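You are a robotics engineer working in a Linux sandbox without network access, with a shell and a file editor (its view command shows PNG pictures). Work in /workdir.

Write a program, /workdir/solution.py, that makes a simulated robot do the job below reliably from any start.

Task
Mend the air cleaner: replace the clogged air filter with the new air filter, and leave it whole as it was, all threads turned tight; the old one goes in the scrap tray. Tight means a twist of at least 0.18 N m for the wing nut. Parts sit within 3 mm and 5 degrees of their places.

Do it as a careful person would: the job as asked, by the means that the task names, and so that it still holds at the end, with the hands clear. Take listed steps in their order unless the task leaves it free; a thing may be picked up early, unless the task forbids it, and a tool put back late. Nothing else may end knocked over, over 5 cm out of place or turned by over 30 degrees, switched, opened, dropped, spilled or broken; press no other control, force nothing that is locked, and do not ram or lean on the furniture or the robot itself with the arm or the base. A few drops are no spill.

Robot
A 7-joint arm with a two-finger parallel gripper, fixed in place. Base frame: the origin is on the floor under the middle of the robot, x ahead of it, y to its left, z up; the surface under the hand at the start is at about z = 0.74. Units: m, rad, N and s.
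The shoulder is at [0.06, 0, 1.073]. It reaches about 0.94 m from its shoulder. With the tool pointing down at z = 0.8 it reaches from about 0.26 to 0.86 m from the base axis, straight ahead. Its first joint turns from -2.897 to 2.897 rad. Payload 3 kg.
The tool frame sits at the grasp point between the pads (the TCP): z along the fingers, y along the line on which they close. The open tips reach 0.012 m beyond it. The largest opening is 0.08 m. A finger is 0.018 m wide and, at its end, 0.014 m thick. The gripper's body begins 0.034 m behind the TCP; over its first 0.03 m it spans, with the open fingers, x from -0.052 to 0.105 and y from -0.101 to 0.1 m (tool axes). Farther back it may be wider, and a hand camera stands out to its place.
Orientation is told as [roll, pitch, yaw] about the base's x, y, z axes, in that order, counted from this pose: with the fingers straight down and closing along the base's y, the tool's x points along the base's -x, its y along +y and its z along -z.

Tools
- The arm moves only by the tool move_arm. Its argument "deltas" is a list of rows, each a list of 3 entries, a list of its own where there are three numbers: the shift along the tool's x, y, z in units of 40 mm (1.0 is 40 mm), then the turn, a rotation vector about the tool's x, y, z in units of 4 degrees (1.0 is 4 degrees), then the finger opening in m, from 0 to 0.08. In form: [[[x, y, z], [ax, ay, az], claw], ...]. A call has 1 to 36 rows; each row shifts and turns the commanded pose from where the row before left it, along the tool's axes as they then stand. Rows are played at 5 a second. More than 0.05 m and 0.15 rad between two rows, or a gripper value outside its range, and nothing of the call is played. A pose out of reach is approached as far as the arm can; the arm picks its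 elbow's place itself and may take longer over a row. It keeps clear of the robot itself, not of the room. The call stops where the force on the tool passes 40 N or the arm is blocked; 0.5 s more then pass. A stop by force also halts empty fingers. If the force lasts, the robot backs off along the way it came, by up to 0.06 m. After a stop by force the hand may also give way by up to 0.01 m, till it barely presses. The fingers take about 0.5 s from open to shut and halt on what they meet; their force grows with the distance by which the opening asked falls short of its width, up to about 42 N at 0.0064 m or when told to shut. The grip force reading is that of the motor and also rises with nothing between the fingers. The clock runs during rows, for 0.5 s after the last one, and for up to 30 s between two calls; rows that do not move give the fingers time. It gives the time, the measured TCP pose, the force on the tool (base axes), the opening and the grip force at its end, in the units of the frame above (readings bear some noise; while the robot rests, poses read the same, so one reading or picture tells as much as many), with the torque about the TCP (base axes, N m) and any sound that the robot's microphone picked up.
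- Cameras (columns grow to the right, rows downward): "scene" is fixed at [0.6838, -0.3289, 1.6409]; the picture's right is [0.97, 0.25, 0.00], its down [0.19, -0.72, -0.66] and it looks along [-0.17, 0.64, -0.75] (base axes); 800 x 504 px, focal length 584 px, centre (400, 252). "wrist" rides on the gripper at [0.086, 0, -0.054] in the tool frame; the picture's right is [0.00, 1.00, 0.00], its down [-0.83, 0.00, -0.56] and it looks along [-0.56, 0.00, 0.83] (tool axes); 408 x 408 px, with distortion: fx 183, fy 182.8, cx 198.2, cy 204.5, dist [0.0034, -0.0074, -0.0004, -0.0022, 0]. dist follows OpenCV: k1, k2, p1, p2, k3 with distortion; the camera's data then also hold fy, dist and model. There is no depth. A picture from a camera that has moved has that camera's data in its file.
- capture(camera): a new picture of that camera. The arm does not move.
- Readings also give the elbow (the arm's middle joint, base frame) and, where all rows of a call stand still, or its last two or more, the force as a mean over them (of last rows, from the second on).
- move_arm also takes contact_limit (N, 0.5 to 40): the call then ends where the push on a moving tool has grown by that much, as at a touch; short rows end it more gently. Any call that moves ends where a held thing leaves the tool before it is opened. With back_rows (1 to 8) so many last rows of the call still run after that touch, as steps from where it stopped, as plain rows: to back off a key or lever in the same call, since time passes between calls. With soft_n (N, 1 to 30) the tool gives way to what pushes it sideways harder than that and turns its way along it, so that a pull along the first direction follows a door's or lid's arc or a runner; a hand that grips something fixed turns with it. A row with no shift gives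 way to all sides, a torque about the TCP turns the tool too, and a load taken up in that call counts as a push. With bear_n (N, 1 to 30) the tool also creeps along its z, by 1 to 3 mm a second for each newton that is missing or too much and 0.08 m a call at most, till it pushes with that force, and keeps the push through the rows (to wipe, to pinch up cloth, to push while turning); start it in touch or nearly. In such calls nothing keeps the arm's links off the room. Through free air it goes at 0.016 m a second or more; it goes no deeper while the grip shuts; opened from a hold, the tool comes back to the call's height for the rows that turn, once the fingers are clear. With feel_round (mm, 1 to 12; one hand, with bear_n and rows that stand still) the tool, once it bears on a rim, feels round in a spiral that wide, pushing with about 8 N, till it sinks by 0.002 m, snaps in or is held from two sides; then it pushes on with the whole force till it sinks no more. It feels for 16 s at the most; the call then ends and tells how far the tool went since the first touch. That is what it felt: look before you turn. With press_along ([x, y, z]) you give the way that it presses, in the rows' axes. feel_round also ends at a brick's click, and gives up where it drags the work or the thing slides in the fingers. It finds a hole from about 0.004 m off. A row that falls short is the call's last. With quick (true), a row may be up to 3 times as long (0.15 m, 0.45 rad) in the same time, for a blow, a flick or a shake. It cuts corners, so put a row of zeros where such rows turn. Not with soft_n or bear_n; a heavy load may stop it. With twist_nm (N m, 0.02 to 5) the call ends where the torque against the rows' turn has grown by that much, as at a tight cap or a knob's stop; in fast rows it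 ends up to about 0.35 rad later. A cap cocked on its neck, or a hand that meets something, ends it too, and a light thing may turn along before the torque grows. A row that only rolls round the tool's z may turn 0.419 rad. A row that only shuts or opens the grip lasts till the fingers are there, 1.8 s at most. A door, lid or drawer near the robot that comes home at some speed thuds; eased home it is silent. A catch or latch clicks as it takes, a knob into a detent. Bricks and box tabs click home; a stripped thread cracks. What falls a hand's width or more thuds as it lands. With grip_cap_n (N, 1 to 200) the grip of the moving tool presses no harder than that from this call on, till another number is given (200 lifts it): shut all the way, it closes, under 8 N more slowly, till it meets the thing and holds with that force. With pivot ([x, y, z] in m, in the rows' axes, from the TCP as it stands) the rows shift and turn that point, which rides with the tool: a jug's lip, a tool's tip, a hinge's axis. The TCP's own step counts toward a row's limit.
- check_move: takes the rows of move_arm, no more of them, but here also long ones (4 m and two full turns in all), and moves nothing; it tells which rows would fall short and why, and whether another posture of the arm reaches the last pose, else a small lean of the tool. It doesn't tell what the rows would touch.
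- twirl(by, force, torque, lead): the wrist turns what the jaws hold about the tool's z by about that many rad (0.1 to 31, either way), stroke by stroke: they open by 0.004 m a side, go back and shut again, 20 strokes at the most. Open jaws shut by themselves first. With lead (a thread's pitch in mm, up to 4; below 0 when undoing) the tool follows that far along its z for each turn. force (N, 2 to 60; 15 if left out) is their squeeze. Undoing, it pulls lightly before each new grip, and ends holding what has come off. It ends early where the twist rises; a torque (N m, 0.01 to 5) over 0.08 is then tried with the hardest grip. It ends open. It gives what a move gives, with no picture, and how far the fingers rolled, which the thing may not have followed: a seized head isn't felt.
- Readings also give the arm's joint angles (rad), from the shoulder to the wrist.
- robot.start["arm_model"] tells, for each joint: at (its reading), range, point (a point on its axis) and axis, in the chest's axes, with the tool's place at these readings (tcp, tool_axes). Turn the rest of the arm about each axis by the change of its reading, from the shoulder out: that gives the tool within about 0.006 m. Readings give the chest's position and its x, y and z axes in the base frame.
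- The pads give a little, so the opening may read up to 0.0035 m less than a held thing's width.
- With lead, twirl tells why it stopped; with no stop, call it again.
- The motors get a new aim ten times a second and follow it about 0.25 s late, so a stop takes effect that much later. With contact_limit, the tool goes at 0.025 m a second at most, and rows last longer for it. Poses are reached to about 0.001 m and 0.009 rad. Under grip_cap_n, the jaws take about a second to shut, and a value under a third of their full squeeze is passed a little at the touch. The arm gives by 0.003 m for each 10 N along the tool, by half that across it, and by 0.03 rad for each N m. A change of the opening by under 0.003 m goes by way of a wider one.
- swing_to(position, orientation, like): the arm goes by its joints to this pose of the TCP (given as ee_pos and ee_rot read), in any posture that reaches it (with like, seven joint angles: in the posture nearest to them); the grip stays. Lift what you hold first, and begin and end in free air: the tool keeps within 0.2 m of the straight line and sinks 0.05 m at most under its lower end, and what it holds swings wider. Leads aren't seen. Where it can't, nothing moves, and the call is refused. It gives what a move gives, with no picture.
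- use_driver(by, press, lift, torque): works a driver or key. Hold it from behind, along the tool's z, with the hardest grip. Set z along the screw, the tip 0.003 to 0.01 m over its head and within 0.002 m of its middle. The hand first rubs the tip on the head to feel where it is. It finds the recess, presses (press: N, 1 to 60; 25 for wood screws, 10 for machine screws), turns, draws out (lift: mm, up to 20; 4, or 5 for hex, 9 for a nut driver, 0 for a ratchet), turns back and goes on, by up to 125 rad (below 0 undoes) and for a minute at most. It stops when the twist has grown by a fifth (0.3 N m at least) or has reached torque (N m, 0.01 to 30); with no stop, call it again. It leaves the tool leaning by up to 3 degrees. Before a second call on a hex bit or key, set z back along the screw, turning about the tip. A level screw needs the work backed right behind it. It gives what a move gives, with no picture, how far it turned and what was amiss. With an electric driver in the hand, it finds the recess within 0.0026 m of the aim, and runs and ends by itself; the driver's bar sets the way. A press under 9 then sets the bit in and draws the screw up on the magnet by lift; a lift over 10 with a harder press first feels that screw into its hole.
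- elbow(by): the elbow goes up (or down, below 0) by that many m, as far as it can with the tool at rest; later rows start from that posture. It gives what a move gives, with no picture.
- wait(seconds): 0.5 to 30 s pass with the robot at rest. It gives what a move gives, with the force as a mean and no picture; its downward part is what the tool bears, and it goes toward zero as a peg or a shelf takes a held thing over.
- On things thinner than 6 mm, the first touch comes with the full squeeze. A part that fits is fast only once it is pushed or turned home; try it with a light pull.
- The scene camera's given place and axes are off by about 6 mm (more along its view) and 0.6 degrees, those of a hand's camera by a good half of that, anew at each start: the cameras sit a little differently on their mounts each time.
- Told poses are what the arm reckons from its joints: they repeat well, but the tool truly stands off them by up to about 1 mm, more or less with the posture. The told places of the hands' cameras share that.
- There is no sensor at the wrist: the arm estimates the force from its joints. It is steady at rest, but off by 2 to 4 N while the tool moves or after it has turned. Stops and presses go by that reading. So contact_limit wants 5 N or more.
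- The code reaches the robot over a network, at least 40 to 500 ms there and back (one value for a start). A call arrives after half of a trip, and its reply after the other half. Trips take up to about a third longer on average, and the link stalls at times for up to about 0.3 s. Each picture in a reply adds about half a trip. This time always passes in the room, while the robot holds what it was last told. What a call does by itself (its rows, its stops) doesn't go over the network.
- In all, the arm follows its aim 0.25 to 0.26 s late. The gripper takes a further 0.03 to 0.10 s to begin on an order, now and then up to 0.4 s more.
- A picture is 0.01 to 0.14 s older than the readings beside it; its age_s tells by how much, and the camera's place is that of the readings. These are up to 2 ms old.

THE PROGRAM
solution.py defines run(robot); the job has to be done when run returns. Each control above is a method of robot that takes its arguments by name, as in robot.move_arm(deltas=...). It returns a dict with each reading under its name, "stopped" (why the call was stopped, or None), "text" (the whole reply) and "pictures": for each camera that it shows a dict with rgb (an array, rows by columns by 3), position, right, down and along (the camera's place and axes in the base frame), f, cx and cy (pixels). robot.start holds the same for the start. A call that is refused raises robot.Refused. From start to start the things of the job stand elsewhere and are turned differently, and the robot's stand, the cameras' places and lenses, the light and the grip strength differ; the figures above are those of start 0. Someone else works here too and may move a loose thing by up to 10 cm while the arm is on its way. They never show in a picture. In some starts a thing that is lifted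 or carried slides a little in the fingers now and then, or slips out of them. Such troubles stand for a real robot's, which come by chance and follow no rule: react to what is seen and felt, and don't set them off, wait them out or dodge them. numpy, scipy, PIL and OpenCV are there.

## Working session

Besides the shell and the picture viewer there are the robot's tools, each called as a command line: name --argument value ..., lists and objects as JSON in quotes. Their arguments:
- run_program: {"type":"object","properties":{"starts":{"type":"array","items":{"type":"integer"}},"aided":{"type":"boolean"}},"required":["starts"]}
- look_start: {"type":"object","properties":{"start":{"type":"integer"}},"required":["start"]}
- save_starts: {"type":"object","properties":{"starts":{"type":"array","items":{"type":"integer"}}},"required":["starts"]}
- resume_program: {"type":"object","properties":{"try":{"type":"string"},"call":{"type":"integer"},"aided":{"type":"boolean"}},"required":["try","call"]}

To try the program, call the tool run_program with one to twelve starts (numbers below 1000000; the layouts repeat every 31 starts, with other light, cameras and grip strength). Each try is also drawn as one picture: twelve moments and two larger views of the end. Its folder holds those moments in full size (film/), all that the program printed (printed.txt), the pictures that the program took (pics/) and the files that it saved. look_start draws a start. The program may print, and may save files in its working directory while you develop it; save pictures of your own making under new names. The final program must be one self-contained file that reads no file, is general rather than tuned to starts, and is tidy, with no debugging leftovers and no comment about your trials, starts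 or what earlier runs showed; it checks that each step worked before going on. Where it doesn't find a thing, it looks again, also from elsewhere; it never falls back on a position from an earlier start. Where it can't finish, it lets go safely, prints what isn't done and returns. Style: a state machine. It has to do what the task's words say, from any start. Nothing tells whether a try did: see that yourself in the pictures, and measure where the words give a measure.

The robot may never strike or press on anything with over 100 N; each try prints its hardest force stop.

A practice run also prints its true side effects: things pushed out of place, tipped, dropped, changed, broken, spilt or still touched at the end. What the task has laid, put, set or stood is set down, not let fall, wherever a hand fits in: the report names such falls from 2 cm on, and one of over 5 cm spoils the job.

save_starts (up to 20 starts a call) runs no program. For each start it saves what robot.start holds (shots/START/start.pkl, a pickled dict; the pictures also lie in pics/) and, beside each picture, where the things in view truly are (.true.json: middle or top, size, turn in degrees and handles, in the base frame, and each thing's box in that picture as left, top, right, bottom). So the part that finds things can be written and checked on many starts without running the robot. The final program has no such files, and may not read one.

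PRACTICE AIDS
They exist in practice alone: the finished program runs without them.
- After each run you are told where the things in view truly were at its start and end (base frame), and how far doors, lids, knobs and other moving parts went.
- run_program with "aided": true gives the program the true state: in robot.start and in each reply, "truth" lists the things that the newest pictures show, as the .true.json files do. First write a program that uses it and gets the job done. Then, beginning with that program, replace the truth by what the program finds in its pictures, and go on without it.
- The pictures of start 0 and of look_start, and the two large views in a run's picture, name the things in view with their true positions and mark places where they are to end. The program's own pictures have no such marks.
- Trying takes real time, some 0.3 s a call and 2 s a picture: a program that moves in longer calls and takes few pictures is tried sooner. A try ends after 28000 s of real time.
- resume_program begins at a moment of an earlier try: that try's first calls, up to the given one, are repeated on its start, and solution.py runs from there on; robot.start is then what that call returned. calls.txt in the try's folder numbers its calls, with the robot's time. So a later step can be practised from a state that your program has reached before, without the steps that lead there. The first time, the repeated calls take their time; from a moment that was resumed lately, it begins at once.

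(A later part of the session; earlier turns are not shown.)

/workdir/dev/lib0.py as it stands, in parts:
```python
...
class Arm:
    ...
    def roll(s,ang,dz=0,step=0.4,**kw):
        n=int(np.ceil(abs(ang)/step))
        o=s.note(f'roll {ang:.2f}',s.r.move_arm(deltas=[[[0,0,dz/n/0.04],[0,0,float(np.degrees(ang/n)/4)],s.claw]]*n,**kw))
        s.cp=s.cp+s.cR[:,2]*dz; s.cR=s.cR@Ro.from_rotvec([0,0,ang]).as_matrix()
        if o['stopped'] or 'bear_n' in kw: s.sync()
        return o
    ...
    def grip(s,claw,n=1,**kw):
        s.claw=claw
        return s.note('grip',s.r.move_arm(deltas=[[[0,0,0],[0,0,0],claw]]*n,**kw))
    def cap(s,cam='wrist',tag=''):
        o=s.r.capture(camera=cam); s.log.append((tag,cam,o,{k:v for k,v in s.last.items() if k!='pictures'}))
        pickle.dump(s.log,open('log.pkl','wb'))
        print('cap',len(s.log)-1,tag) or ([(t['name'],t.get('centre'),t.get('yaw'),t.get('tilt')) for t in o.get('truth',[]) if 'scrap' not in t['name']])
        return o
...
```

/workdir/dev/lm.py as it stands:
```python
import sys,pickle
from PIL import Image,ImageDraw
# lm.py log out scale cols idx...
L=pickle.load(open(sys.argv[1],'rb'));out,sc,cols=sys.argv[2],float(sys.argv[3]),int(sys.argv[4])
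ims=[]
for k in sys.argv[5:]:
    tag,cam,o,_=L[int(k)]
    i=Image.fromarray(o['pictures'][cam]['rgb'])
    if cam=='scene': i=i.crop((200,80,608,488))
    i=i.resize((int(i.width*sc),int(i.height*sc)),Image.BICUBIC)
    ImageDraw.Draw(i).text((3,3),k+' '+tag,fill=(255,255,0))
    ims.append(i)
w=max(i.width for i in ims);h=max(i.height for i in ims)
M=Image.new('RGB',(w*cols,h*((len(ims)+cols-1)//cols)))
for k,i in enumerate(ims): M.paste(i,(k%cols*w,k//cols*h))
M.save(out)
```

resume_program --try "005_start0" --call 137 --aided true

```text
start 0: the program ran to its end; ended at 384 s after 155 calls; force stops 0; side effects: af nut is still touched; picture: runs/006_start0/film.png
truly, at the start (base frame, m): new air filter middle [0.418, 0.479, 0.766], turned -134.0 degrees; air cleaner cover middle [0.541, 0.276, 0.853], turned -45.0 degrees; wing nut middle [0.541, 0.276, 0.902], turned -45.0 degrees; scrap top [0.742, 0.11, 0.744], turned -45.0 degrees; scrap tray middle [0.742, 0.11, 0.756], turned -45.0 degrees
truly, at the end (base frame, m): air cleaner cover middle [0.54, 0.277, 0.853], turned -45.0 degrees; wing nut middle [0.541, 0.276, 0.902], turned 97.0 degrees; clogged air filter middle [0.745, 0.108, 0.77], turned -45.0 degrees; scrap tray middle [0.742, 0.11, 0.756], turned -45.0 degrees
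, 0.903], 135.0, 0, [0.893, 0.914])]
roll -3.14 362.0 [0.5417, 0.2755, 0.908] [0.0, -0.005, 2.36] F [-0.3, 1.0, -1.4] M [-0.04, -0.04, -0.04] w 0.0503 0.1 q7 -1.738 [] [([0.541, 0.276, 0.903], 135.0, 0, [0.893, 0.914])]
grip 363.2 [0.5417, 0.2757, 0.9079] [0.002, -0.003, 2.36] F [0.3, 0.1, -0.2] M [0.08, -0.09, 0.01] w 0.0123 42.7 q7 -1.737 ['mean force: [-0.16, 0.03, -0.52]'] [([0.541, 0.276, 0.903], 135.0, 0, [0.893, 0.914])]
roll 3.14 367.1 [0.541, 0.2761, 0.9074] [-0.002, 0.002, -0.786] F [-2.9, 0.5, 3.1] M [1.58, -0.35, -0.07] w 0.0123 41.8 q7 1.304 [] [([0.541, 0.276, 0.903], -45.0, 0, [0.892, 0.913])]
grip 368.1 [0.5417, 0.2762, 0.9078] [0.0, 0.002, -0.786] F [-3.8, -2.6, 3.3] M [1.52, -0.15, -0.18] w 0.0503 0.1 q7 1.302 ['mean force: [-2.83, -1.79, 2.44]'] [([0.541, 0.276, 0.903], -45.0, 0, [0.892, 0.913])]
roll -3.14 370.3 [0.5414, 0.2754, 0.9084] [0.004, -0.003, 2.37] F [0.0, -1.9, -1.0] M [0.24, 0.05, -0.06] w 0.0503 0.1 q7 -1.738 [] [([0.541, 0.276, 0.903], -45.0, 0, [0.892, 0.913])]
grip 371.6 [0.5415, 0.2759, 0.9079] [0.003, -0.003, 2.36] F [1.0, 1.6, -0.5] M [-0.02, 0.02, -0.04] w 0.0123 42.3 q7 -1.73 ['mean force: [-0.23, 1.1, -0.01]'] [([0.541, 0.276, 0.903], -44.0, 0, [0.892, 0.913])]
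roll 3.14 376.1 [0.5414, 0.276, 0.9073] [-0.003, 0.0, -0.784] F [-2.6, -2.9, 1.2] M [1.76, -0.23, -0.01] w 0.0123 42.1 q7 1.309 [] [([0.541, 0.276, 0.902], 136.0, 0, [0.892, 0.913])]
grip 377.9 [0.5415, 0.2761, 0.9084] [-0.003, 0.0, -0.784] F [-1.1, -4.9, 3.6] M [1.93, 0.04, 0.03] w 0.0503 0.1 q7 1.309 ['mean force: [-1.63, -3.78, 3.16]'] [([0.541, 0.276, 0.902], 136.0, 0, [0.892, 0.913])]
roll -3.14 380.2 [0.5415, 0.276, 0.908] [0.0, -0.007, 2.365] F [0.9, -0.3, 1.4] M [-0.04, 0.28, 0.09] w 0.0503 0.1 q7 -1.731 [] [([0.541, 0.276, 0.902], 136.0, 0, [0.892, 0.913])]
grip 381.2 [0.5416, 0.276, 0.908] [0.0, -0.007, 2.36] F [0.2, 1.4, -1.2] M [-0.2, 0.11, 0.1] w 0.0123 41.7 q7 -1.726 ['mean force: [0.48, 1.42, -0.21]'] [([0.541, 0.276, 0.902], 136.0, 0, [0.892, 0.913])]
roll 3.14 382.8 [0.5417, 0.2758, 0.908] [0.002, -0.004, 1.686] F [-1.9, -2.8, 3.6] M [0.4, 0.08, -0.15] w 0.0123 42.1 q7 -1.079 ['stopped in row 5: the torque grew by the amount asked; the commanded pose is now the measured one'] [([0.541, 0.276, 0.902], 97.0, 0, [0.892, 0.913])]
grip 384.2 [0.5417, 0.2758, 0.908] [0.002, -0.004, 1.688] F [-0.5, -3.0, 1.7] M [0.39, -0.08, -0.05] w 0.0123 42.2 q7 -1.08 ['mean force: [0.29, -2.49, 2.42]'] [([0.541, 0.276, 0.902], 97.0, 0, [0.892, 0.913])]
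cap 28
```

```bash
cd /workdir; grep -v ^cap runs/006_start0/printed.txt | sed 's/\[.mean force[^]]*\].\]//; s/the force on the tool changed.*got//' | cut -c1-250 | head -92;python3 dev/lm.py runs/006_start0/log.pkl dev/a.png 1.2 4 1 3 4 6 7 8 11 12 15 16 18 27
```

```text
go [0.5413 0.2761 0.88  ] 167.3 [0.541, 0.276, 0.8801] [-0.004, 0.005, 0.787] F [1.2, 0.1, 1.9] M [-0.13, 0.13, 0.05] w 0.08 0.1 q7 -0.154 [] [([0.541, 0.276, 0.841], -45.0, 0, [0.815, 0.867])]
go [0.5413 0.2761 0.88  ] 168.2 [0.5408, 0.2759, 0.88] [0.004, 0.0, 0.787] F [0.3, 0.3, 2.2] M [-0.2, 0.13, 0.1] w 0.08 0.1 q7 -0.166 [] [([0.541, 0.276, 0.841], -45.0, 0, [0.815, 0.867])]
go [0.5413 0.2761 0.88  ] 169.0 [0.5417, 0.2761, 0.8801] [0.0, -0.007, 0.787] F [1.3, 0.7, 2.0] M [-0.3, 0.27, 0.04] w 0.08 0.0 q7 -0.162 [] [([0.541, 0.276, 0.841], -45.0, 0, [0.815, 0.867])]
go [0.5413 0.2761 0.88  ] 169.8 [0.541, 0.2758, 0.8793] [-0.004, 0.005, 0.787] F [1.6, 1.0, 1.9] M [-0.29, 0.3, 0.04] w 0.08 0.0 q7 -0.154 [] [([0.541, 0.276, 0.841], -45.0, 0, [0.815, 0.867])]
go [0.5413 0.2761 0.88  ] 170.7 [0.5413, 0.2759, 0.8803] [0.004, 0.0, 0.779] F [0.7, 0.3, 1.4] M [-0.23, 0.18, 0.17] w 0.08 0.0 q7 -0.159 [] [([0.541, 0.276, 0.841], -45.0, 0, [0.815, 0.867])]
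go [0.5413 0.2761 0.855 ] 173.3 [0.5415, 0.2762, 0.8658] [0.004, 0.0, 0.787] F [-1.1, 0.7, 0.6] M [-0.16, -0.05, -0.02] w 0.08 0.1 q7 -0.154 ["stopped in row 10: "] [([0.541, 0.276, 0.841], -45.0, 0, [0.815, 0.867])]
go [0.5415 0.2762 0.8678] 174.4 [0.5415, 0.2759, 0.8672] [-0.009, -0.002, 0.787] F [-1.4, 0.8, -0.1] M [-0.17, -0.1, -0.11] w 0.08 0.0 q7 -0.141 [] [([0.541, 0.276, 0.841], -45.0, 0, [0.815, 0.867])]
grip 176.4 [0.5416, 0.276, 0.8679] [-0.009, -0.002, 0.787] F [-1.6, 0.2, -0.4] M [-0.17, -0.09, -0.14] w 0.0555 19.7 q7 -0.141  [([0.541, 0.277, 0.841], -45.0, 0, [0.815, 0.867])]
grip 177.7 [0.5416, 0.276, 0.8679] [-0.009, -0.002, 0.787] F [-1.9, 0.1, -0.3] M [-0.19, -0.13, -0.13] w 0.0555 20.2 q7 -0.141  [([0.541, 0.277, 0.841], -45.0, 0, [0.815, 0.867])]
go [0.5413 0.2761 0.98  ] 180.9 [0.5417, 0.2757, 0.9791] [0.004, 0.0, 0.78] F [-0.5, 0.6, -1.0] M [-0.01, -0.05, -0.04] w 0.0555 19.5 q7 -0.225 [] [([0.541, 0.276, 0.952], -45.0, 1, [0.926, 0.978])]
go [0.742 0.11  0.98 ] 183.1 [0.7426, 0.1106, 0.9803] [0.003, -0.002, 0.784] F [0.0, -0.8, 1.3] M [-0.05, 0.04, -0.08] w 0.0555 19.6 q7 -0.567 [] [([0.742, 0.112, 0.953], -45.0, 1, [0.927, 0.98])]
go [0.742 0.11  0.81 ] 184.9 [0.7425, 0.1096, 0.8101] [-0.007, 0.003, 0.791] F [-1.0, -0.6, -0.6] M [0.03, -0.15, -0.03] w 0.0555 20.0 q7 -0.541 [] [([0.742, 0.111, 0.783], -45.0, 0, [0.757, 0.81])]
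go [0.742 0.11  0.785] 187.6 [0.7418, 0.1097, 0.7969] [-0.003, 0.002, 0.789] F [1.1, -0.3, 1.0] M [-0.07, 0.08, 0.05] w 0.0555 21.0 q7 -0.539 ["stopped in row 9: "] [([0.742, 0.111, 0.77], -45.0, 0, [0.744, 0.796])]
grip 188.6 [0.7417, 0.1101, 0.7968] [-0.005, 0.002, 0.791] F [0.1, -2.2, 0.6] M [0.19, -0.04, 0.12] w 0.0795 0.0 q7 -0.539  [([0.745, 0.108, 0.77], -45.0, 0, [0.744, 0.796])]
go [0.742 0.11  0.86 ] 189.8 [0.7417, 0.1099, 0.8599] [0.004, -0.002, 0.782] F [-0.7, 1.3, 0.7] M [-0.18, -0.1, -0.01] w 0.0795 0.1 q7 -0.548 [] [([0.745, 0.108, 0.77], -45.0, 0, [0.744, 0.796])]
go [0.742 0.11  0.98 ] 191.5 [0.7423, 0.1098, 0.9796] [0.004, -0.002, 0.782] F [1.6, 0.5, 0.0] M [-0.05, 0.18, -0.06] w 0.0795 0.1 q7 -0.567 [] [([0.745, 0.108, 0.77], -45.0, 0, [0.744, 0.796])]
go [0.5413 0.2761 0.98  ] 193.9 [0.5407, 0.2752, 0.9791] [-0.007, 0.003, 0.787] F [-0.2, -0.3, 0.4] M [0.06, 0.06, 0.0] w 0.0795 0.0 q7 -0.222 [] [([0.745, 0.108, 0.77], -45.0, 0, [0.744, 0.796])]
go [0.5413 0.2761 0.92  ] 195.1 [0.541, 0.277, 0.9204] [0.005, 0.002, 0.787] F [1.1, -0.6, 0.9] M [0.05, 0.01, -0.11] w 0.0795 0.1 q7 -0.194 [] [([0.745, 0.108, 0.77], -45.0, 0, [0.744, 0.796])]
go [0.5413 0.2761 0.98  ] 196.3 [0.5417, 0.2744, 0.9805] [-0.004, 0.0, 0.787] F [2.4, -0.9, 1.1] M [0.13, 0.18, -0.13] w 0.0795 0.0 q7 -0.227 [] [([0.745, 0.108, 0.77], -45.0, 0, [0.744, 0.796])]
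go [0.418 0.479 0.98 ] 198.2 [0.4185, 0.4807, 0.9804] [0.0, -0.002, 0.782] F [0.6, -1.1, 1.3] M [0.01, 0.13, -0.18] w 0.0795 0.1 q7 0.253 [] [([0.418, 0.479, 0.766], -134.0, 0, [0.74, 0.792])]
go [0.418 0.479 0.85 ] 199.6 [0.4171, 0.4791, 0.8499] [0.002, -0.002, 0.784] F [0.8, 0.8, 1.7] M [-0.18, 0.01, -0.12] w 0.0795 0.1 q7 0.346 [] [([0.418, 0.479, 0.766], -134.0, 0, [0.74, 0.792])]
go [0.418 0.479 0.81 ] 200.6 [0.418, 0.4802, 0.8108] [0.005, 0.002, 0.793] F [0.1, -1.5, 1.5] M [0.03, 0.1, -0.11] w 0.0795 0.0 q7 0.36 [] [([0.418, 0.479, 0.766], -134.0, 0, [0.74, 0.792])]
go [0.418 0.479 0.81 ] 201.5 [0.4183, 0.4781, 0.8092] [-0.002, 0.007, 0.784] F [-0.2, 0.1, 0.4] M [-0.02, 0.03, -0.16] w 0.0795 0.1 q7 0.374 [] [([0.418, 0.479, 0.766], -134.0, 0, [0.74, 0.792])]
go [0.418 0.479 0.81 ] 202.3 [0.4179, 0.4791, 0.8103] [0.0, -0.005, 0.784] F [-0.4, 1.6, -1.3] M [-0.24, -0.05, -0.19] w 0.0795 0.0 q7 0.375 [] [([0.418, 0.479, 0.766], -134.0, 0, [0.74, 0.792])]
go [0.418 0.479 0.81 ] 203.1 [0.418, 0.4792, 0.8101] [0.0, -0.005, 0.784] F [-0.2, 0.6, -1.0] M [-0.16, 0.04, -0.19] w 0.0795 0.0 q7 0.375 [] [([0.418, 0.479, 0.766], -134.0, 0, [0.74, 0.792])]
go [0.418 0.479 0.794] 204.8 [0.4181, 0.4784, 0.7943] [-0.002, 0.007, 0.782] F [1.9, 1.0, -0.1] M [-0.07, 0.23, -0.13] w 0.0795 0.0 q7 0.384 [] [([0.418, 0.479, 0.766], -134.0, 0, [0.74, 0.792])]
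grip 207.0 [0.418, 0.4783, 0.7942] [-0.003, 0.007, 0.782] F [1.7, -0.1, 1.3] M [0.0, 0.22, -0.1] w 0.0555 20.6 q7 0.384  [([0.417, 0.479, 0.766], -134.0, 0, [0.74, 0.792])]
go [0.418 0.479 0.98 ] 208.8 [0.4173, 0.478, 0.9805] [0.0, -0.002, 0.785] F [1.0, 0.3, 0.6] M [0.0, 0.11, -0.08] w 0.0555 20.4 q7 0.246 [] [([0.417, 0.479, 0.952], -134.0, 1, [0.926, 0.978])]
go [0.5413 0.2761 0.98  ] 210.6 [0.5422, 0.2768, 0.9796] [0.0, -0.002, 0.787] F [2.0, -1.3, 0.7] M [0.13, 0.3, 0.0] w 0.0555 20.9 q7 -0.227 [] [([0.543, 0.278, 0.951], -134.0, 0, [0.925, 0.977])]
go [0.5413 0.2761 0.96  ] 211.5 [0.5403, 0.2766, 0.9596] [-0.002, -0.002, 0.785] F [-0.1, 1.9, 0.0] M [-0.2, 0.03, -0.14] w 0.0555 20.5 q7 -0.213 [] [([0.541, 0.277, 0.931], -134.0, 0, [0.905, 0.957])]
go [0.5413 0.2761 0.96  ] 212.3 [0.5416, 0.2753, 0.9596] [0.003, 0.005, 0.787] F [2.0, -0.9, -1.0] M [0.07, 0.2, -0.12] w 0.0555 20.7 q7 -0.22 [] [([0.542, 0.276, 0.931], -134.0, 0, [0.905, 0.957])]
go [0.5413 0.2761 0.96  ] 213.1 [0.5412, 0.2764, 0.9598] [-0.002, -0.002, 0.787] F [2.0, 1.5, 0.7] M [-0.13, 0.18, -0.09] w 0.0555 20.5 q7 -0.215 [] [([0.542, 0.278, 0.931], -134.0, 0, [0.905, 0.958])]
go [0.5413 0.2761 0.96  ] 214.0 [0.5414, 0.2765, 0.9606] [-0.002, -0.002, 0.787] F [1.5, 0.4, 0.2] M [-0.06, 0.23, -0.18] w 0.0555 20.4 q7 -0.215 [] [([0.542, 0.278, 0.932], -134.0, 0, [0.906, 0.959])]
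go [0.5413 0.2761 0.96  ] 214.8 [0.5418, 0.2753, 0.9595] [-0.002, -0.002, 0.787] F [2.3, 0.1, -0.5] M [-0.01, 0.33, -0.1] w 0.0555 21.0 q7 -0.216 [] [([0.542, 0.276, 0.931], -134.0, 0, [0.905, 0.957])]
go [0.5413 0.2761 0.86  ] 220.8 [0.5417, 0.2758, 0.869] [-0.002, -0.002, 0.786] F [-0.5, 0.4, -1.5] M [-0.02, -0.19, 0.03] w 0.0555 20.6 q7 -0.152 ["stopped in row 25: "] [([0.542, 0.277, 0.841], -134.0, 0, [0.815, 0.867])]
grip 222.1 [0.5417, 0.2758, 0.869] [0.002, 0.007, 0.787] F [-0.9, 0.1, 0.1] M [-0.09, -0.31, 0.15] w 0.0795 0.0 q7 -0.157  [([0.541, 0.277, 0.841], -134.0, 0, [0.815, 0.867])]
go [0.5413 0.2761 0.92  ] 223.1 [0.5408, 0.2757, 0.92] [-0.002, -0.002, 0.777] F [-2.0, -0.3, 0.0] M [0.1, -0.27, 0.06] w 0.0795 0.1 q7 -0.182 [] [([0.541, 0.277, 0.841], -134.0, 0, [0.815, 0.867])]
go [0.5413 0.2761 0.97  ] 224.3 [0.541, 0.276, 0.9703] [0.007, -0.007, 0.787] F [-0.5, 1.5, -1.5] M [-0.12, -0.23, -0.1] w 0.0795 0.0 q7 -0.23 [] [([0.541, 0.277, 0.841], -134.0, 0, [0.815, 0.867])]
go [0.3715 0.2192 0.97  ] 225.9 [0.3716, 0.2187, 0.9698] [-0.005, 0.002, 0.785] F [0.1, 0.4, -0.1] M [-0.2, -0.1, -0.06] w 0.0795 0.1 q7 -0.297 [] [([0.371, 0.219, 0.778], -45.0, 0, [0.74, 0.817])]
go [0.3715 0.2192 0.83  ] 227.4 [0.3709, 0.22, 0.831] [-0.003, 0.002, 0.783] F [-2.8, 0.5, -0.8] M [-0.13, -0.48, 0.13] w 0.0795 0.0 q7 -0.089 [] [([0.371, 0.219, 0.778], -45.0, 0, [0.74, 0.817])]
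go [0.3715 0.2192 0.83  ] 228.2 [0.3725, 0.2188, 0.83] [0.005, -0.004, 0.793] F [-0.4, 1.2, -2.0] M [-0.15, -0.19, -0.05] w 0.0795 0.1 q7 -0.126 [] [([0.371, 0.219, 0.778], -45.0, 0, [0.74, 0.817])]
go [0.3715 0.2192 0.83  ] 229.1 [0.3715, 0.2185, 0.8302] [-0.004, 0.0, 0.784] F [-0.7, 0.3, 0.3] M [-0.07, -0.29, 0.03] w 0.0795 0.1 q7 -0.093 [] [([0.371, 0.219, 0.778], -45.0, 0, [0.74, 0.817])]
go [0.3715 0.2192 0.83  ] 229.9 [0.371, 0.2198, 0.8289] [0.002, 0.009, 0.786] F [-1.0, -1.1, -0.8] M [0.15, -0.19, 0.08] w 0.0795 0.0 q7 -0.098 [] [([0.371, 0.219, 0.778], -45.0, 0, [0.74, 0.817])]
go [0.3715 0.2192 0.83  ] 230.7 [0.3713, 0.2188, 0.8303] [0.005, -0.005, 0.784] F [0.3, -0.2, -1.8] M [0.01, -0.17, -0.04] w 0.0795 0.1 q7 -0.119 [] [([0.371, 0.219, 0.778], -45.0, 0, [0.74, 0.817])]
go [0.3715 0.2192 0.814 ] 232.3 [0.3722, 0.2196, 0.8139] [-0.004, 0.002, 0.784] F [-0.7, 0.0, 0.1] M [0.03, -0.3, 0.04] w 0.0795 0.0 q7 -0.021 [] [([0.371, 0.219, 0.778], -45.0, 0, [0.74, 0.817])]
grip 234.9 [0.3722, 0.2194, 0.8139] [-0.004, 0.002, 0.784] F [-0.9, -0.7, -1.2] M [0.09, -0.14, 0.0] w 0.0455 24.8 q7 -0.021  [([0.371, 0.22, 0.779], -45.0, 0, [0.74, 0.817])]
go [0.3715 0.2192 0.99  ] 236.7 [0.371, 0.2189, 0.9899] [-0.002, 0.002, 0.785] F [-0.7, 0.8, -0.7] M [-0.06, -0.23, 0.01] w 0.0455 25.1 q7 -0.314 [] [([0.371, 0.219, 0.954], -45.0, 0, [0.915, 0.992])]
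go [0.5413 0.2761 0.99  ] 238.3 [0.5419, 0.2767, 0.9904] [0.003, -0.003, 0.785] F [-1.8, 0.3, -0.8] M [-0.09, -0.21, 0.14] w 0.0455 25.2 q7 -0.23 [] [([0.541, 0.277, 0.954], -45.0, 0, [0.916, 0.993])]
go [0.5413 0.2761 0.985 ] 239.2 [0.5403, 0.2758, 0.9847] [0.003, -0.003, 0.785] F [-1.2, -0.8, -1.2] M [0.01, -0.16, 0.12] w 0.0455 25.3 q7 -0.229 [] [([0.54, 0.276, 0.949], -45.0, 0, [0.91, 0.988])]
go [0.5413 0.2761 0.985 ] 240.0 [0.5421, 0.2764, 0.9854] [-0.005, 0.002, 0.785] F [-0.6, -0.2, -0.5] M [-0.06, -0.08, 0.0] w 0.0455 25.4 q7 -0.22 [] [([0.542, 0.277, 0.949], -45.0, 0, [0.911, 0.988])]
go [0.5413 0.2761 0.985 ] 240.8 [0.5406, 0.2754, 0.9846] [0.003, -0.003, 0.786] F [-2.6, 1.2, 0.5] M [-0.11, -0.28, 0.11] w 0.0455 25.0 q7 -0.23 [] [([0.54, 0.276, 0.949], -45.0, 0, [0.91, 0.988])]
go [0.5413 0.2761 0.985 ] 241.7 [0.5416, 0.2767, 0.9854] [-0.005, 0.002, 0.785] F [-1.7, 1.6, 0.3] M [-0.22, -0.27, 0.05] w 0.0455 24.8 q7 -0.218 [] [([0.541, 0.277, 0.95], -45.0, 0, [0.911, 0.988])]
go [0.5413 0.2761 0.985 ] 242.5 [0.5416, 0.2754, 0.9853] [0.004, -0.002, 0.786] F [0.7, -1.1, -0.5] M [0.12, -0.01, -0.05] w 0.0455 25.2 q7 -0.23 [] [([0.541, 0.276, 0.949], -45.0, 0, [0.91, 0.988])]
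go [0.5413 0.2761 0.88  ] 248.4 [0.5412, 0.2763, 0.8894] [0.002, -0.004, 0.786] F [-1.9, 1.1, 1.4] M [-0.19, -0.12, 0.21] w 0.0455 25.0 q7 -0.162 ["stopped in row 26: "] [([0.54, 0.277, 0.854], -45.0, 0, [0.815, 0.892])]
grip 249.7 [0.5412, 0.2763, 0.8894] [0.002, -0.004, 0.786] F [-1.3, 1.1, 0.7] M [-0.11, -0.11, 0.19] w 0.08 0.2 q7 -0.162  [([0.54, 0.277, 0.854], -45.0, 0, [0.815, 0.892])]
go [0.5413 0.2761 0.95  ] 250.7 [0.5407, 0.276, 0.95] [-0.004, 0.002, 0.787] F [-2.0, 2.7, -2.5] M [-0.27, -0.14, 0.06] w 0.08 0.1 q7 -0.201 [] [([0.54, 0.277, 0.854], -45.0, 0, [0.815, 0.892])]
go [0.4833 0.107  0.95  ] 252.5 [0.4837, 0.1064, 0.9504] [-0.002, 0.0, 0.787] F [-1.2, 1.3, -1.9] M [0.0, 0.02, 0.1] w 0.0398 0.1 q7 -0.572 [] [([0.483, 0.107, 0.75], 45.0, 0, [0.74, 0.761])]
go [0.4833 0.107  0.78  ] 254.2 [0.4828, 0.1081, 0.7795] [0.005, 0.005, 0.785] F [-1.7, 0.9, -1.2] M [-0.15, -0.26, -0.07] w 0.0398 0.1 q7 -0.407 [] [([0.483, 0.107, 0.75], 45.0, 0, [0.74, 0.761])]
go [0.4833 0.107  0.78  ] 255.0 [0.4836, 0.1068, 0.7806] [0.0, -0.003, 0.786] F [-3.5, 1.0, -0.4] M [-0.23, -0.43, 0.21] w 0.0398 0.0 q7 -0.408 [] [([0.483, 0.107, 0.75], 45.0, 0, [0.74, 0.761])]
go [0.4833 0.107  0.78  ] 255.8 [0.4824, 0.1066, 0.7793] [0.002, -0.003, 0.786] F [-1.4, 2.5, 0.5] M [-0.43, -0.24, 0.13] w 0.0398 0.0 q7 -0.408 [] [([0.483, 0.107, 0.75], 45.0, 0, [0.74, 0.761])]
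go [0.4833 0.107  0.78  ] 256.6 [0.4836, 0.1067, 0.7805] [-0.007, 0.002, 0.785] F [-1.5, 0.9, -1.0] M [-0.23, -0.24, 0.13] w 0.0398 0.1 q7 -0.393 [] [([0.483, 0.107, 0.75], 45.0, 0, [0.74, 0.761])]
go [0.4833 0.107  0.78  ] 257.5 [0.4832, 0.1076, 0.7798] [0.005, 0.005, 0.785] F [-1.9, 2.3, -1.6] M [-0.22, -0.22, 0.04] w 0.0398 0.0 q7 -0.41 [] [([0.483, 0.107, 0.75], 45.0, 0, [0.74, 0.761])]
go [0.4833 0.107  0.7545] 259.5 [0.4837, 0.1073, 0.7543] [0.0, -0.004, 0.787] F [-1.6, 2.6, 0.2] M [-0.34, -0.16, 0.04] w 0.0398 0.1 q7 -0.384 [] [([0.483, 0.107, 0.75], 45.0, 0, [0.74, 0.761])]
grip 260.6 [0.4836, 0.1073, 0.7543] [0.0, -0.004, 0.787] F [-1.4, 2.3, -0.3] M [-0.33, -0.18, 0.04] w 0.0123 42.4 q7 -0.384  [([0.482, 0.108, 0.751], 45.0, 0, [0.74, 0.761])]
go [0.4833 0.107  0.95  ] 262.4 [0.4836, 0.1067, 0.9503] [-0.004, 0.002, 0.779] F [-2.0, 2.2, 0.3] M [-0.25, -0.17, 0.11] w 0.0123 42.4 q7 -0.564 [] [([0.483, 0.106, 0.946], 45.0, 0, [0.935, 0.957])]
go [0.5413 0.2761 0.95  ] 265.4 [0.5408, 0.2769, 0.9502] [-0.003, -0.005, 2.354] F [-1.2, 1.8, -2.3] M [-0.69, -0.21, 0.16] w 0.0123 42.2 q7 -1.773 [] [([0.541, 0.277, 0.946], 135.0, 0, [0.935, 0.956])]
go [0.5413 0.2761 0.92  ] 266.2 [0.5412, 0.276, 0.9206] [-0.002, 0.002, 2.361] F [-1.3, 1.1, -1.8] M [-0.72, -0.26, 0.13] w 0.0123 42.0 q7 -1.749 [] [([0.541, 0.276, 0.916], 135.0, 1, [0.906, 0.927])]
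go [0.5413 0.2761 0.92  ] 267.1 [0.541, 0.2757, 0.9192] [0.0, 0.002, 2.361] F [-0.5, 1.7, -2.2] M [-0.87, -0.07, 0.16] w 0.0123 42.0 q7 -1.749 [] [([0.541, 0.276, 0.915], 135.0, 1, [0.904, 0.926])]
go [0.5413 0.2761 0.92  ] 267.9 [0.542, 0.276, 0.9201] [0.009, -0.004, 2.353] F [-2.0, 3.0, -2.7] M [-0.87, -0.32, -0.04] w 0.0123 42.3 q7 -1.745 [] [([0.542, 0.276, 0.916], 135.0, 1, [0.905, 0.927])]
go [0.5413 0.2761 0.92  ] 268.8 [0.5411, 0.2767, 0.9198] [-0.003, 0.003, 2.353] F [-0.8, 1.9, -1.6] M [-0.72, -0.16, 0.17] w 0.0123 41.8 q7 -1.738 [] [([0.541, 0.277, 0.916], 135.0, 1, [0.905, 0.926])]
go [0.5413 0.2761 0.92  ] 269.6 [0.5405, 0.2761, 0.9204] [-0.003, 0.003, 2.353] F [-0.9, 1.5, 0.6] M [-0.67, 0.0, 0.22] w 0.0123 41.9 q7 -1.738 [] [([0.54, 0.276, 0.916], 135.0, 1, [0.905, 0.927])]
go [0.5413 0.2761 0.905 ] 271.5 [0.5414, 0.2759, 0.913] [0.003, -0.001, 2.359] F [0.5, 3.4, -4.0] M [-0.34, -0.14, -0.11] w 0.0123 41.7 q7 -1.745 ["stopped in row 5: "] [([0.541, 0.276, 0.908], 135.0, 0, [0.898, 0.919])]
roll 3.14 275.5 [0.5415, 0.2761, 0.9124] [-0.002, 0.002, -0.785] F [-5.6, -3.1, 3.7] M [1.61, -0.32, -0.35] w 0.0123 42.6 q7 1.299 [] [([0.541, 0.276, 0.908], -45.0, 0, [0.897, 0.918])]
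go [0.5415 0.2761 0.9154] 276.3 [0.5415, 0.2761, 0.9124] [-0.004, 0.002, -0.783] F [-2.9, -2.8, -2.2] M [1.67, -0.31, -0.33] w 0.0123 42.4 q7 1.297 [] [([0.541, 0.276, 0.908], -45.0, 0, [0.897, 0.918])]
go [0.5415 0.2761 0.9094] 277.1 [0.5415, 0.2761, 0.9124] [-0.002, 0.002, -0.782] F [-5.3, -3.3, 3.7] M [1.59, -0.27, -0.31] w 0.0123 42.6 q7 1.297 [] [([0.541, 0.276, 0.908], -45.0, 0, [0.897, 0.918])]
grip 278.6 [0.5415, 0.2761, 0.9124] [-0.004, 0.002, -0.782] F [-1.8, -0.7, 0.2] M [1.44, -0.16, -0.28] w 0.0503 0.1 q7 1.297  [([0.541, 0.276, 0.908], -45.0, 0, [0.897, 0.918])]
roll -3.14 280.8 [0.5419, 0.2754, 0.9104] [0.004, 0.0, 2.367] F [-1.8, 1.2, -4.0] M [-0.24, -0.27, -0.14] w 0.0503 0.1 q7 -1.74 [] [([0.541, 0.276, 0.908], -45.0, 0, [0.897, 0.918])]
grip 281.9 [0.5419, 0.2758, 0.9103] [0.003, -0.002, 2.36] F [0.5, 2.0, -3.1] M [-0.14, -0.23, -0.05] w 0.0123 42.0 q7 -1.735  [([0.541, 0.276, 0.908], -45.0, 0, [0.897, 0.918])]
roll 3.14 285.7 [0.541, 0.2763, 0.9098] [0.001, 0.002, -0.779] F [-4.1, 0.4, 5.0] M [1.42, -0.35, -0.22] w 0.0123 41.6 q7 1.295 [] [([0.541, 0.276, 0.907], 135.0, 0, [0.897, 0.918])]
go [0.541  0.2763 0.9128] 286.6 [0.541, 0.2763, 0.9099] [0.002, 0.002, -0.785] F [-2.1, 2.0, -0.8] M [1.37, -0.37, -0.21] w 0.0123 42.4 q7 1.3 [] [([0.541, 0.276, 0.907], 135.0, 0, [0.897, 0.918])]
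go [0.541  0.2763 0.9069] 287.5 [0.541, 0.2763, 0.9099] [0.002, 0.002, -0.785] F [-3.2, 1.4, 3.0] M [1.36, -0.28, -0.2] w 0.0123 42.3 q7 1.302 [] [([0.541, 0.276, 0.907], 135.0, 0, [0.897, 0.918])]
grip 288.5 [0.5414, 0.2757, 0.9082] [0.002, 0.002, -0.785] F [-3.1, -0.1, -0.1] M [1.45, -0.41, -0.4] w 0.0503 0.1 q7 1.3  [([0.541, 0.276, 0.907], 135.0, 0, [0.897, 0.918])]
roll -3.14 290.7 [0.5414, 0.2756, 0.9085] [0.004, 0.002, 2.37] F [-1.5, 1.2, -3.6] M [-0.23, -0.34, -0.12] w 0.0503 0.1 q7 -1.731 [] [([0.541, 0.276, 0.907], 135.0, 0, [0.897, 0.918])]
grip 291.8 [0.5419, 0.2755, 0.9084] [0.0, -0.002, 2.358] F [0.9, 0.7, -4.5] M [-0.1, -0.18, -0.17] w 0.0123 41.8 q7 -1.726  [([0.541, 0.276, 0.907], 135.0, 0, [0.897, 0.918])]
roll 3.14 295.6 [0.5413, 0.2761, 0.9078] [0.0, 0.0, -0.789] F [-1.0, -0.2, 5.1] M [1.75, -0.05, -0.14] w 0.0123 41.9 q7 1.311 [] [([0.541, 0.276, 0.907], -45.0, 0, [0.896, 0.917])]
grip 296.6 [0.5416, 0.2756, 0.9088] [0.0, 0.0, -0.785] F [-1.4, -2.2, 5.7] M [1.45, -0.3, -0.19] w 0.0503 0.0 q7 1.307  [([0.541, 0.276, 0.907], -45.0, 0, [0.896, 0.917])]
roll -3.14 298.8 [0.5415, 0.2754, 0.9083] [0.003, -0.003, 2.363] F [0.8, -1.4, 0.8] M [0.05, 0.03, 0.09] w 0.0503 0.0 q7 -1.726 [] [([0.541, 0.276, 0.907], -45.0, 0, [0.896, 0.917])]
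grip 299.9 [0.5417, 0.2757, 0.9084] [0.001, -0.003, 2.356] F [2.5, 1.5, 3.0] M [-0.16, 0.0, 0.07] w 0.0123 42.2 q7 -1.721  [([0.541, 0.276, 0.907], -44.0, 0, [0.896, 0.917])]
roll 3.14 303.7 [0.5413, 0.2762, 0.9078] [-0.003, 0.002, -0.785] F [-3.6, 0.2, 0.4] M [1.72, -0.37, -0.21] w 0.0123 41.9 q7 1.312 [] [([0.541, 0.276, 0.906], 136.0, 0, [0.896, 0.917])]
grip 304.7 [0.5416, 0.2753, 0.9088] [-0.003, 0.002, -0.785] F [-3.5, -4.2, 1.6] M [1.82, -0.17, -0.18] w 0.0503 0.0 q7 1.312  [([0.541, 0.276, 0.906], 135.0, 0, [0.896, 0.917])]
roll -3.14 307.0 [0.5415, 0.2758, 0.9083] [0.0, -0.005, 2.365] F [-0.2, 0.2, -1.0] M [0.12, 0.07, -0.03] w 0.0503 0.1 q7 -1.726 [] [([0.541, 0.276, 0.906], 135.0, 0, [0.896, 0.917])]
grip 308.0 [0.5416, 0.2758, 0.9081] [0.0, -0.005, 2.36] F [0.6, 0.7, 0.3] M [0.07, 0.09, -0.06] w 0.0123 42.1 q7 -1.721  [([0.541, 0.276, 0.906], 135.0, 0, [0.896, 0.917])]
```

View /workdir/dev/a.png

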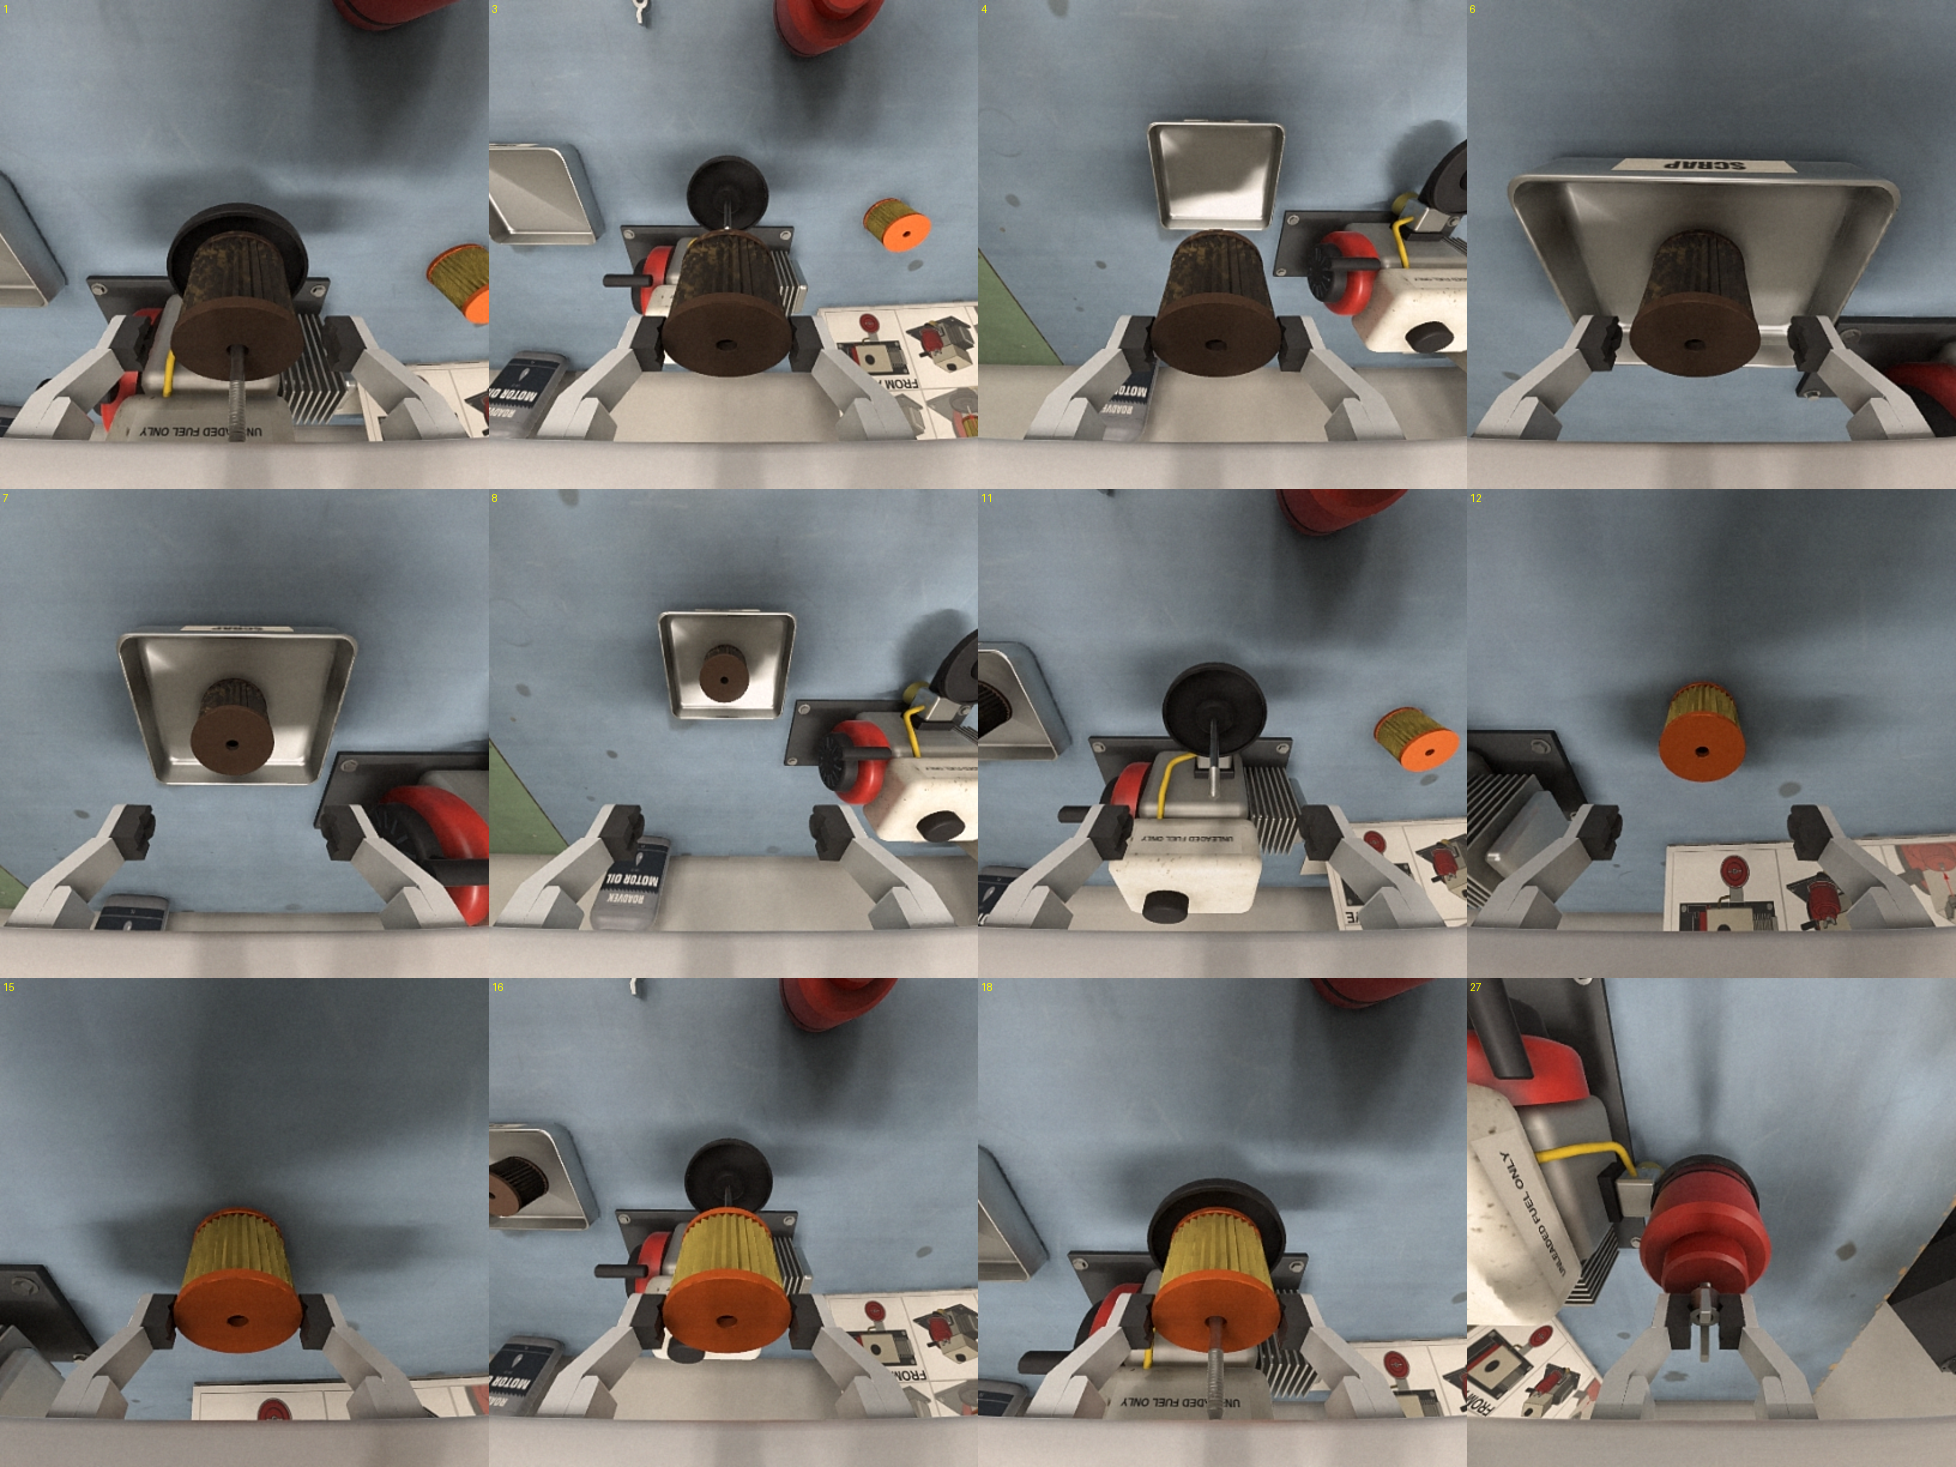

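```bash
cd /workdir; tail -14 runs/006_start0/calls.txt; cat dev/lib0.py > solution.py; cat >> solution.py <<'E'
def run(robot):
    a=Arm(robot); a.claw=0.0; a.cap()
    def mz(n=6):
        v=[]
        for i in range(n):
            o=robot.wait(seconds=0.5); v.append(o['moment'][2])
        return np.array(v)
    def nut(o): return [(t['centre'],t['yaw']) for t in o['truth'] if t['name']=='wing nut']
    print(mz(30))
    for k in range(2):
        for i in range(21):
            o=robot.move_arm(deltas=[[[0,0,0],[0,0,np.degrees(np.pi/21)/4],0]])
            v=mz(4); print(k,i,round(np.degrees(o['ee_rot'][2]),1),o['moment'][2],v,round(v.mean(),2),o['gripper_width'],nut(o),o['stopped'],[l for l in o['text'].split('\n') if 'sound' in l or 'heard' in l])
        a.last=o
        a.grip(0.05); print(mz()); a.roll(-np.pi); print(mz()); a.grip(0); print(mz())
E
```

```text
279 359.6 s move_arm
280 362.0 s move_arm
281 363.2 s move_arm
282 367.1 s move_arm
283 368.1 s move_arm
284 370.3 s move_arm
285 371.6 s move_arm
286 376.1 s move_arm
287 377.9 s move_arm
288 380.2 s move_arm
289 381.2 s move_arm
290 382.8 s move_arm
291 384.2 s move_arm
292 384.3 s capture
```

resume_program --try "006_start0" --call 285 --aided true

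```text
start 0: the program ran to its end; ended at 680 s after 283 calls; force stops 0; side effects: af nut is still touched; picture: runs/007_start0/film.png
truly, at the start (base frame, m): new air filter middle [0.418, 0.479, 0.766], turned -134.0 degrees; air cleaner cover middle [0.541, 0.276, 0.853], turned -45.0 degrees; wing nut middle [0.541, 0.276, 0.902], turned -45.0 degrees; scrap top [0.742, 0.11, 0.744], turned -45.0 degrees; scrap tray middle [0.742, 0.11, 0.756], turned -45.0 degrees
truly, at the end (base frame, m): air cleaner cover middle [0.54, 0.277, 0.853], turned -45.0 degrees; wing nut middle [0.541, 0.276, 0.902], turned -3.0 degrees; clogged air filter middle [0.745, 0.108, 0.77], turned -45.0 degrees; scrap tray middle [0.742, 0.11, 0.756], turned -45.0 degrees
.276, 0.902], 127.0)] None []
1 1 118.1 0.15 [0.16 0.05 0.09 0.1 ] 0.1 0.0123 [([0.541, 0.276, 0.902], 119.0)] None []
1 2 109.8 0.21 [0.11 0.15 0.21 0.2 ] 0.17 0.0123 [([0.541, 0.276, 0.902], 111.0)] None []
1 3 101.1 0.2 [0.12 0.09 0.33 0.32] 0.22 0.0125 [([0.541, 0.276, 0.902], 104.0)] None []
1 4 93.1 0.43 [0.28 0.14 0.21 0.22] 0.21 0.0125 [([0.541, 0.276, 0.902], 97.0)] None []
1 5 84.4 0.34 [0.24 0.08 0.18 0.19] 0.17 0.0132 [([0.541, 0.276, 0.902], 96.0)] None []
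1 6 75.3 0.2 [0.23 0.17 0.07 0.26] 0.18 0.0138 [([0.541, 0.276, 0.902], 95.0)] None []
1 7 67.1 0.15 [-0.07  0.05  0.16  0.06] 0.05 0.014 [([0.541, 0.276, 0.902], 95.0)] None []
1 8 58.7 0.44 [0.27 0.42 0.37 0.12] 0.3 0.014 [([0.541, 0.276, 0.902], 89.0)] None []
1 9 50.4 0.63 [0.65 0.44 0.26 0.39] 0.44 0.0143 [([0.541, 0.276, 0.902], 81.0)] None []
1 10 42.1 0.69 [0.6  0.44 0.28 0.29] 0.4 0.0143 [([0.541, 0.276, 0.902], 74.0)] None []
1 11 33.8 0.67 [0.52 0.46 0.56 0.45] 0.5 0.0145 [([0.541, 0.276, 0.902], 65.0)] None []
1 12 25.7 0.79 [0.74 0.66 0.61 0.65] 0.66 0.0145 [([0.541, 0.276, 0.902], 58.0)] None []
1 13 17.2 1.02 [0.93 0.91 0.59 0.67] 0.78 0.0145 [([0.541, 0.276, 0.902], 50.0)] None []
1 14 9.0 1.19 [1.04 0.82 0.89 0.76] 0.88 0.0147 [([0.541, 0.276, 0.902], 42.0)] None []
1 15 0.4 1.26 [1.03 1.06 1.03 0.81] 0.98 0.0147 [([0.541, 0.276, 0.902], 34.0)] None []
1 16 -7.7 1.51 [1.23 0.92 0.99 1.03] 1.04 0.015 [([0.541, 0.276, 0.902], 26.0)] None []
1 17 -16.2 1.4 [1.2  0.99 0.97 0.98] 1.04 0.0168 [([0.541, 0.276, 0.902], 21.0)] None []
1 18 -24.8 1.7 [1.39 1.14 1.14 1.14] 1.2 0.0177 [([0.541, 0.276, 0.902], 14.0)] None []
1 19 -33.0 1.86 [1.38 1.27 1.15 1.18] 1.24 0.0187 [([0.541, 0.276, 0.902], 8.0)] None []
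1 20 -41.3 1.88 [1.41 1.32 1.17 1.19] 1.27 0.0195 [([0.541, 0.276, 0.902], 1.0)] None []
grip 656.4 [0.5416, 0.2763, 0.908] [-0.004, 0.0, -0.786] F [-4.2, -3.0, 1.7] M [1.48, -0.41, -0.06] w 0.0503 0.0 q7 1.314 ['mean force: [-2.65, -3.09, 1.85]'] [([0.541, 0.276, 0.902], -1.0, 0, [0.892, 0.913])]
[-0.12 -0.09 -0.05 -0.06 -0.04 -0.02]
roll -3.14 665.4 [0.5416, 0.2757, 0.9082] [0.005, 0.0, 2.365] F [0.6, 0.8, -0.1] M [-0.02, 0.21, 0.13] w 0.0503 0.1 q7 -1.717 [] [([0.541, 0.276, 0.902], -1.0, 0, [0.892, 0.913])]
[0.18 0.17 0.11 0.05 0.08 0.08]
grip 673.6 [0.5416, 0.2761, 0.9084] [0.004, 0.0, 2.391] F [0.7, 0.1, -1.0] M [0.03, -0.24, 1.31] w 0.0195 42.2 q7 -1.744 ['mean force: [-0.19, -0.47, 0.07]'] [([0.541, 0.276, 0.902], -1.0, 0, [0.892, 0.913])]
[1.39 1.28 1.23 1.26 1.4  1.27]
```

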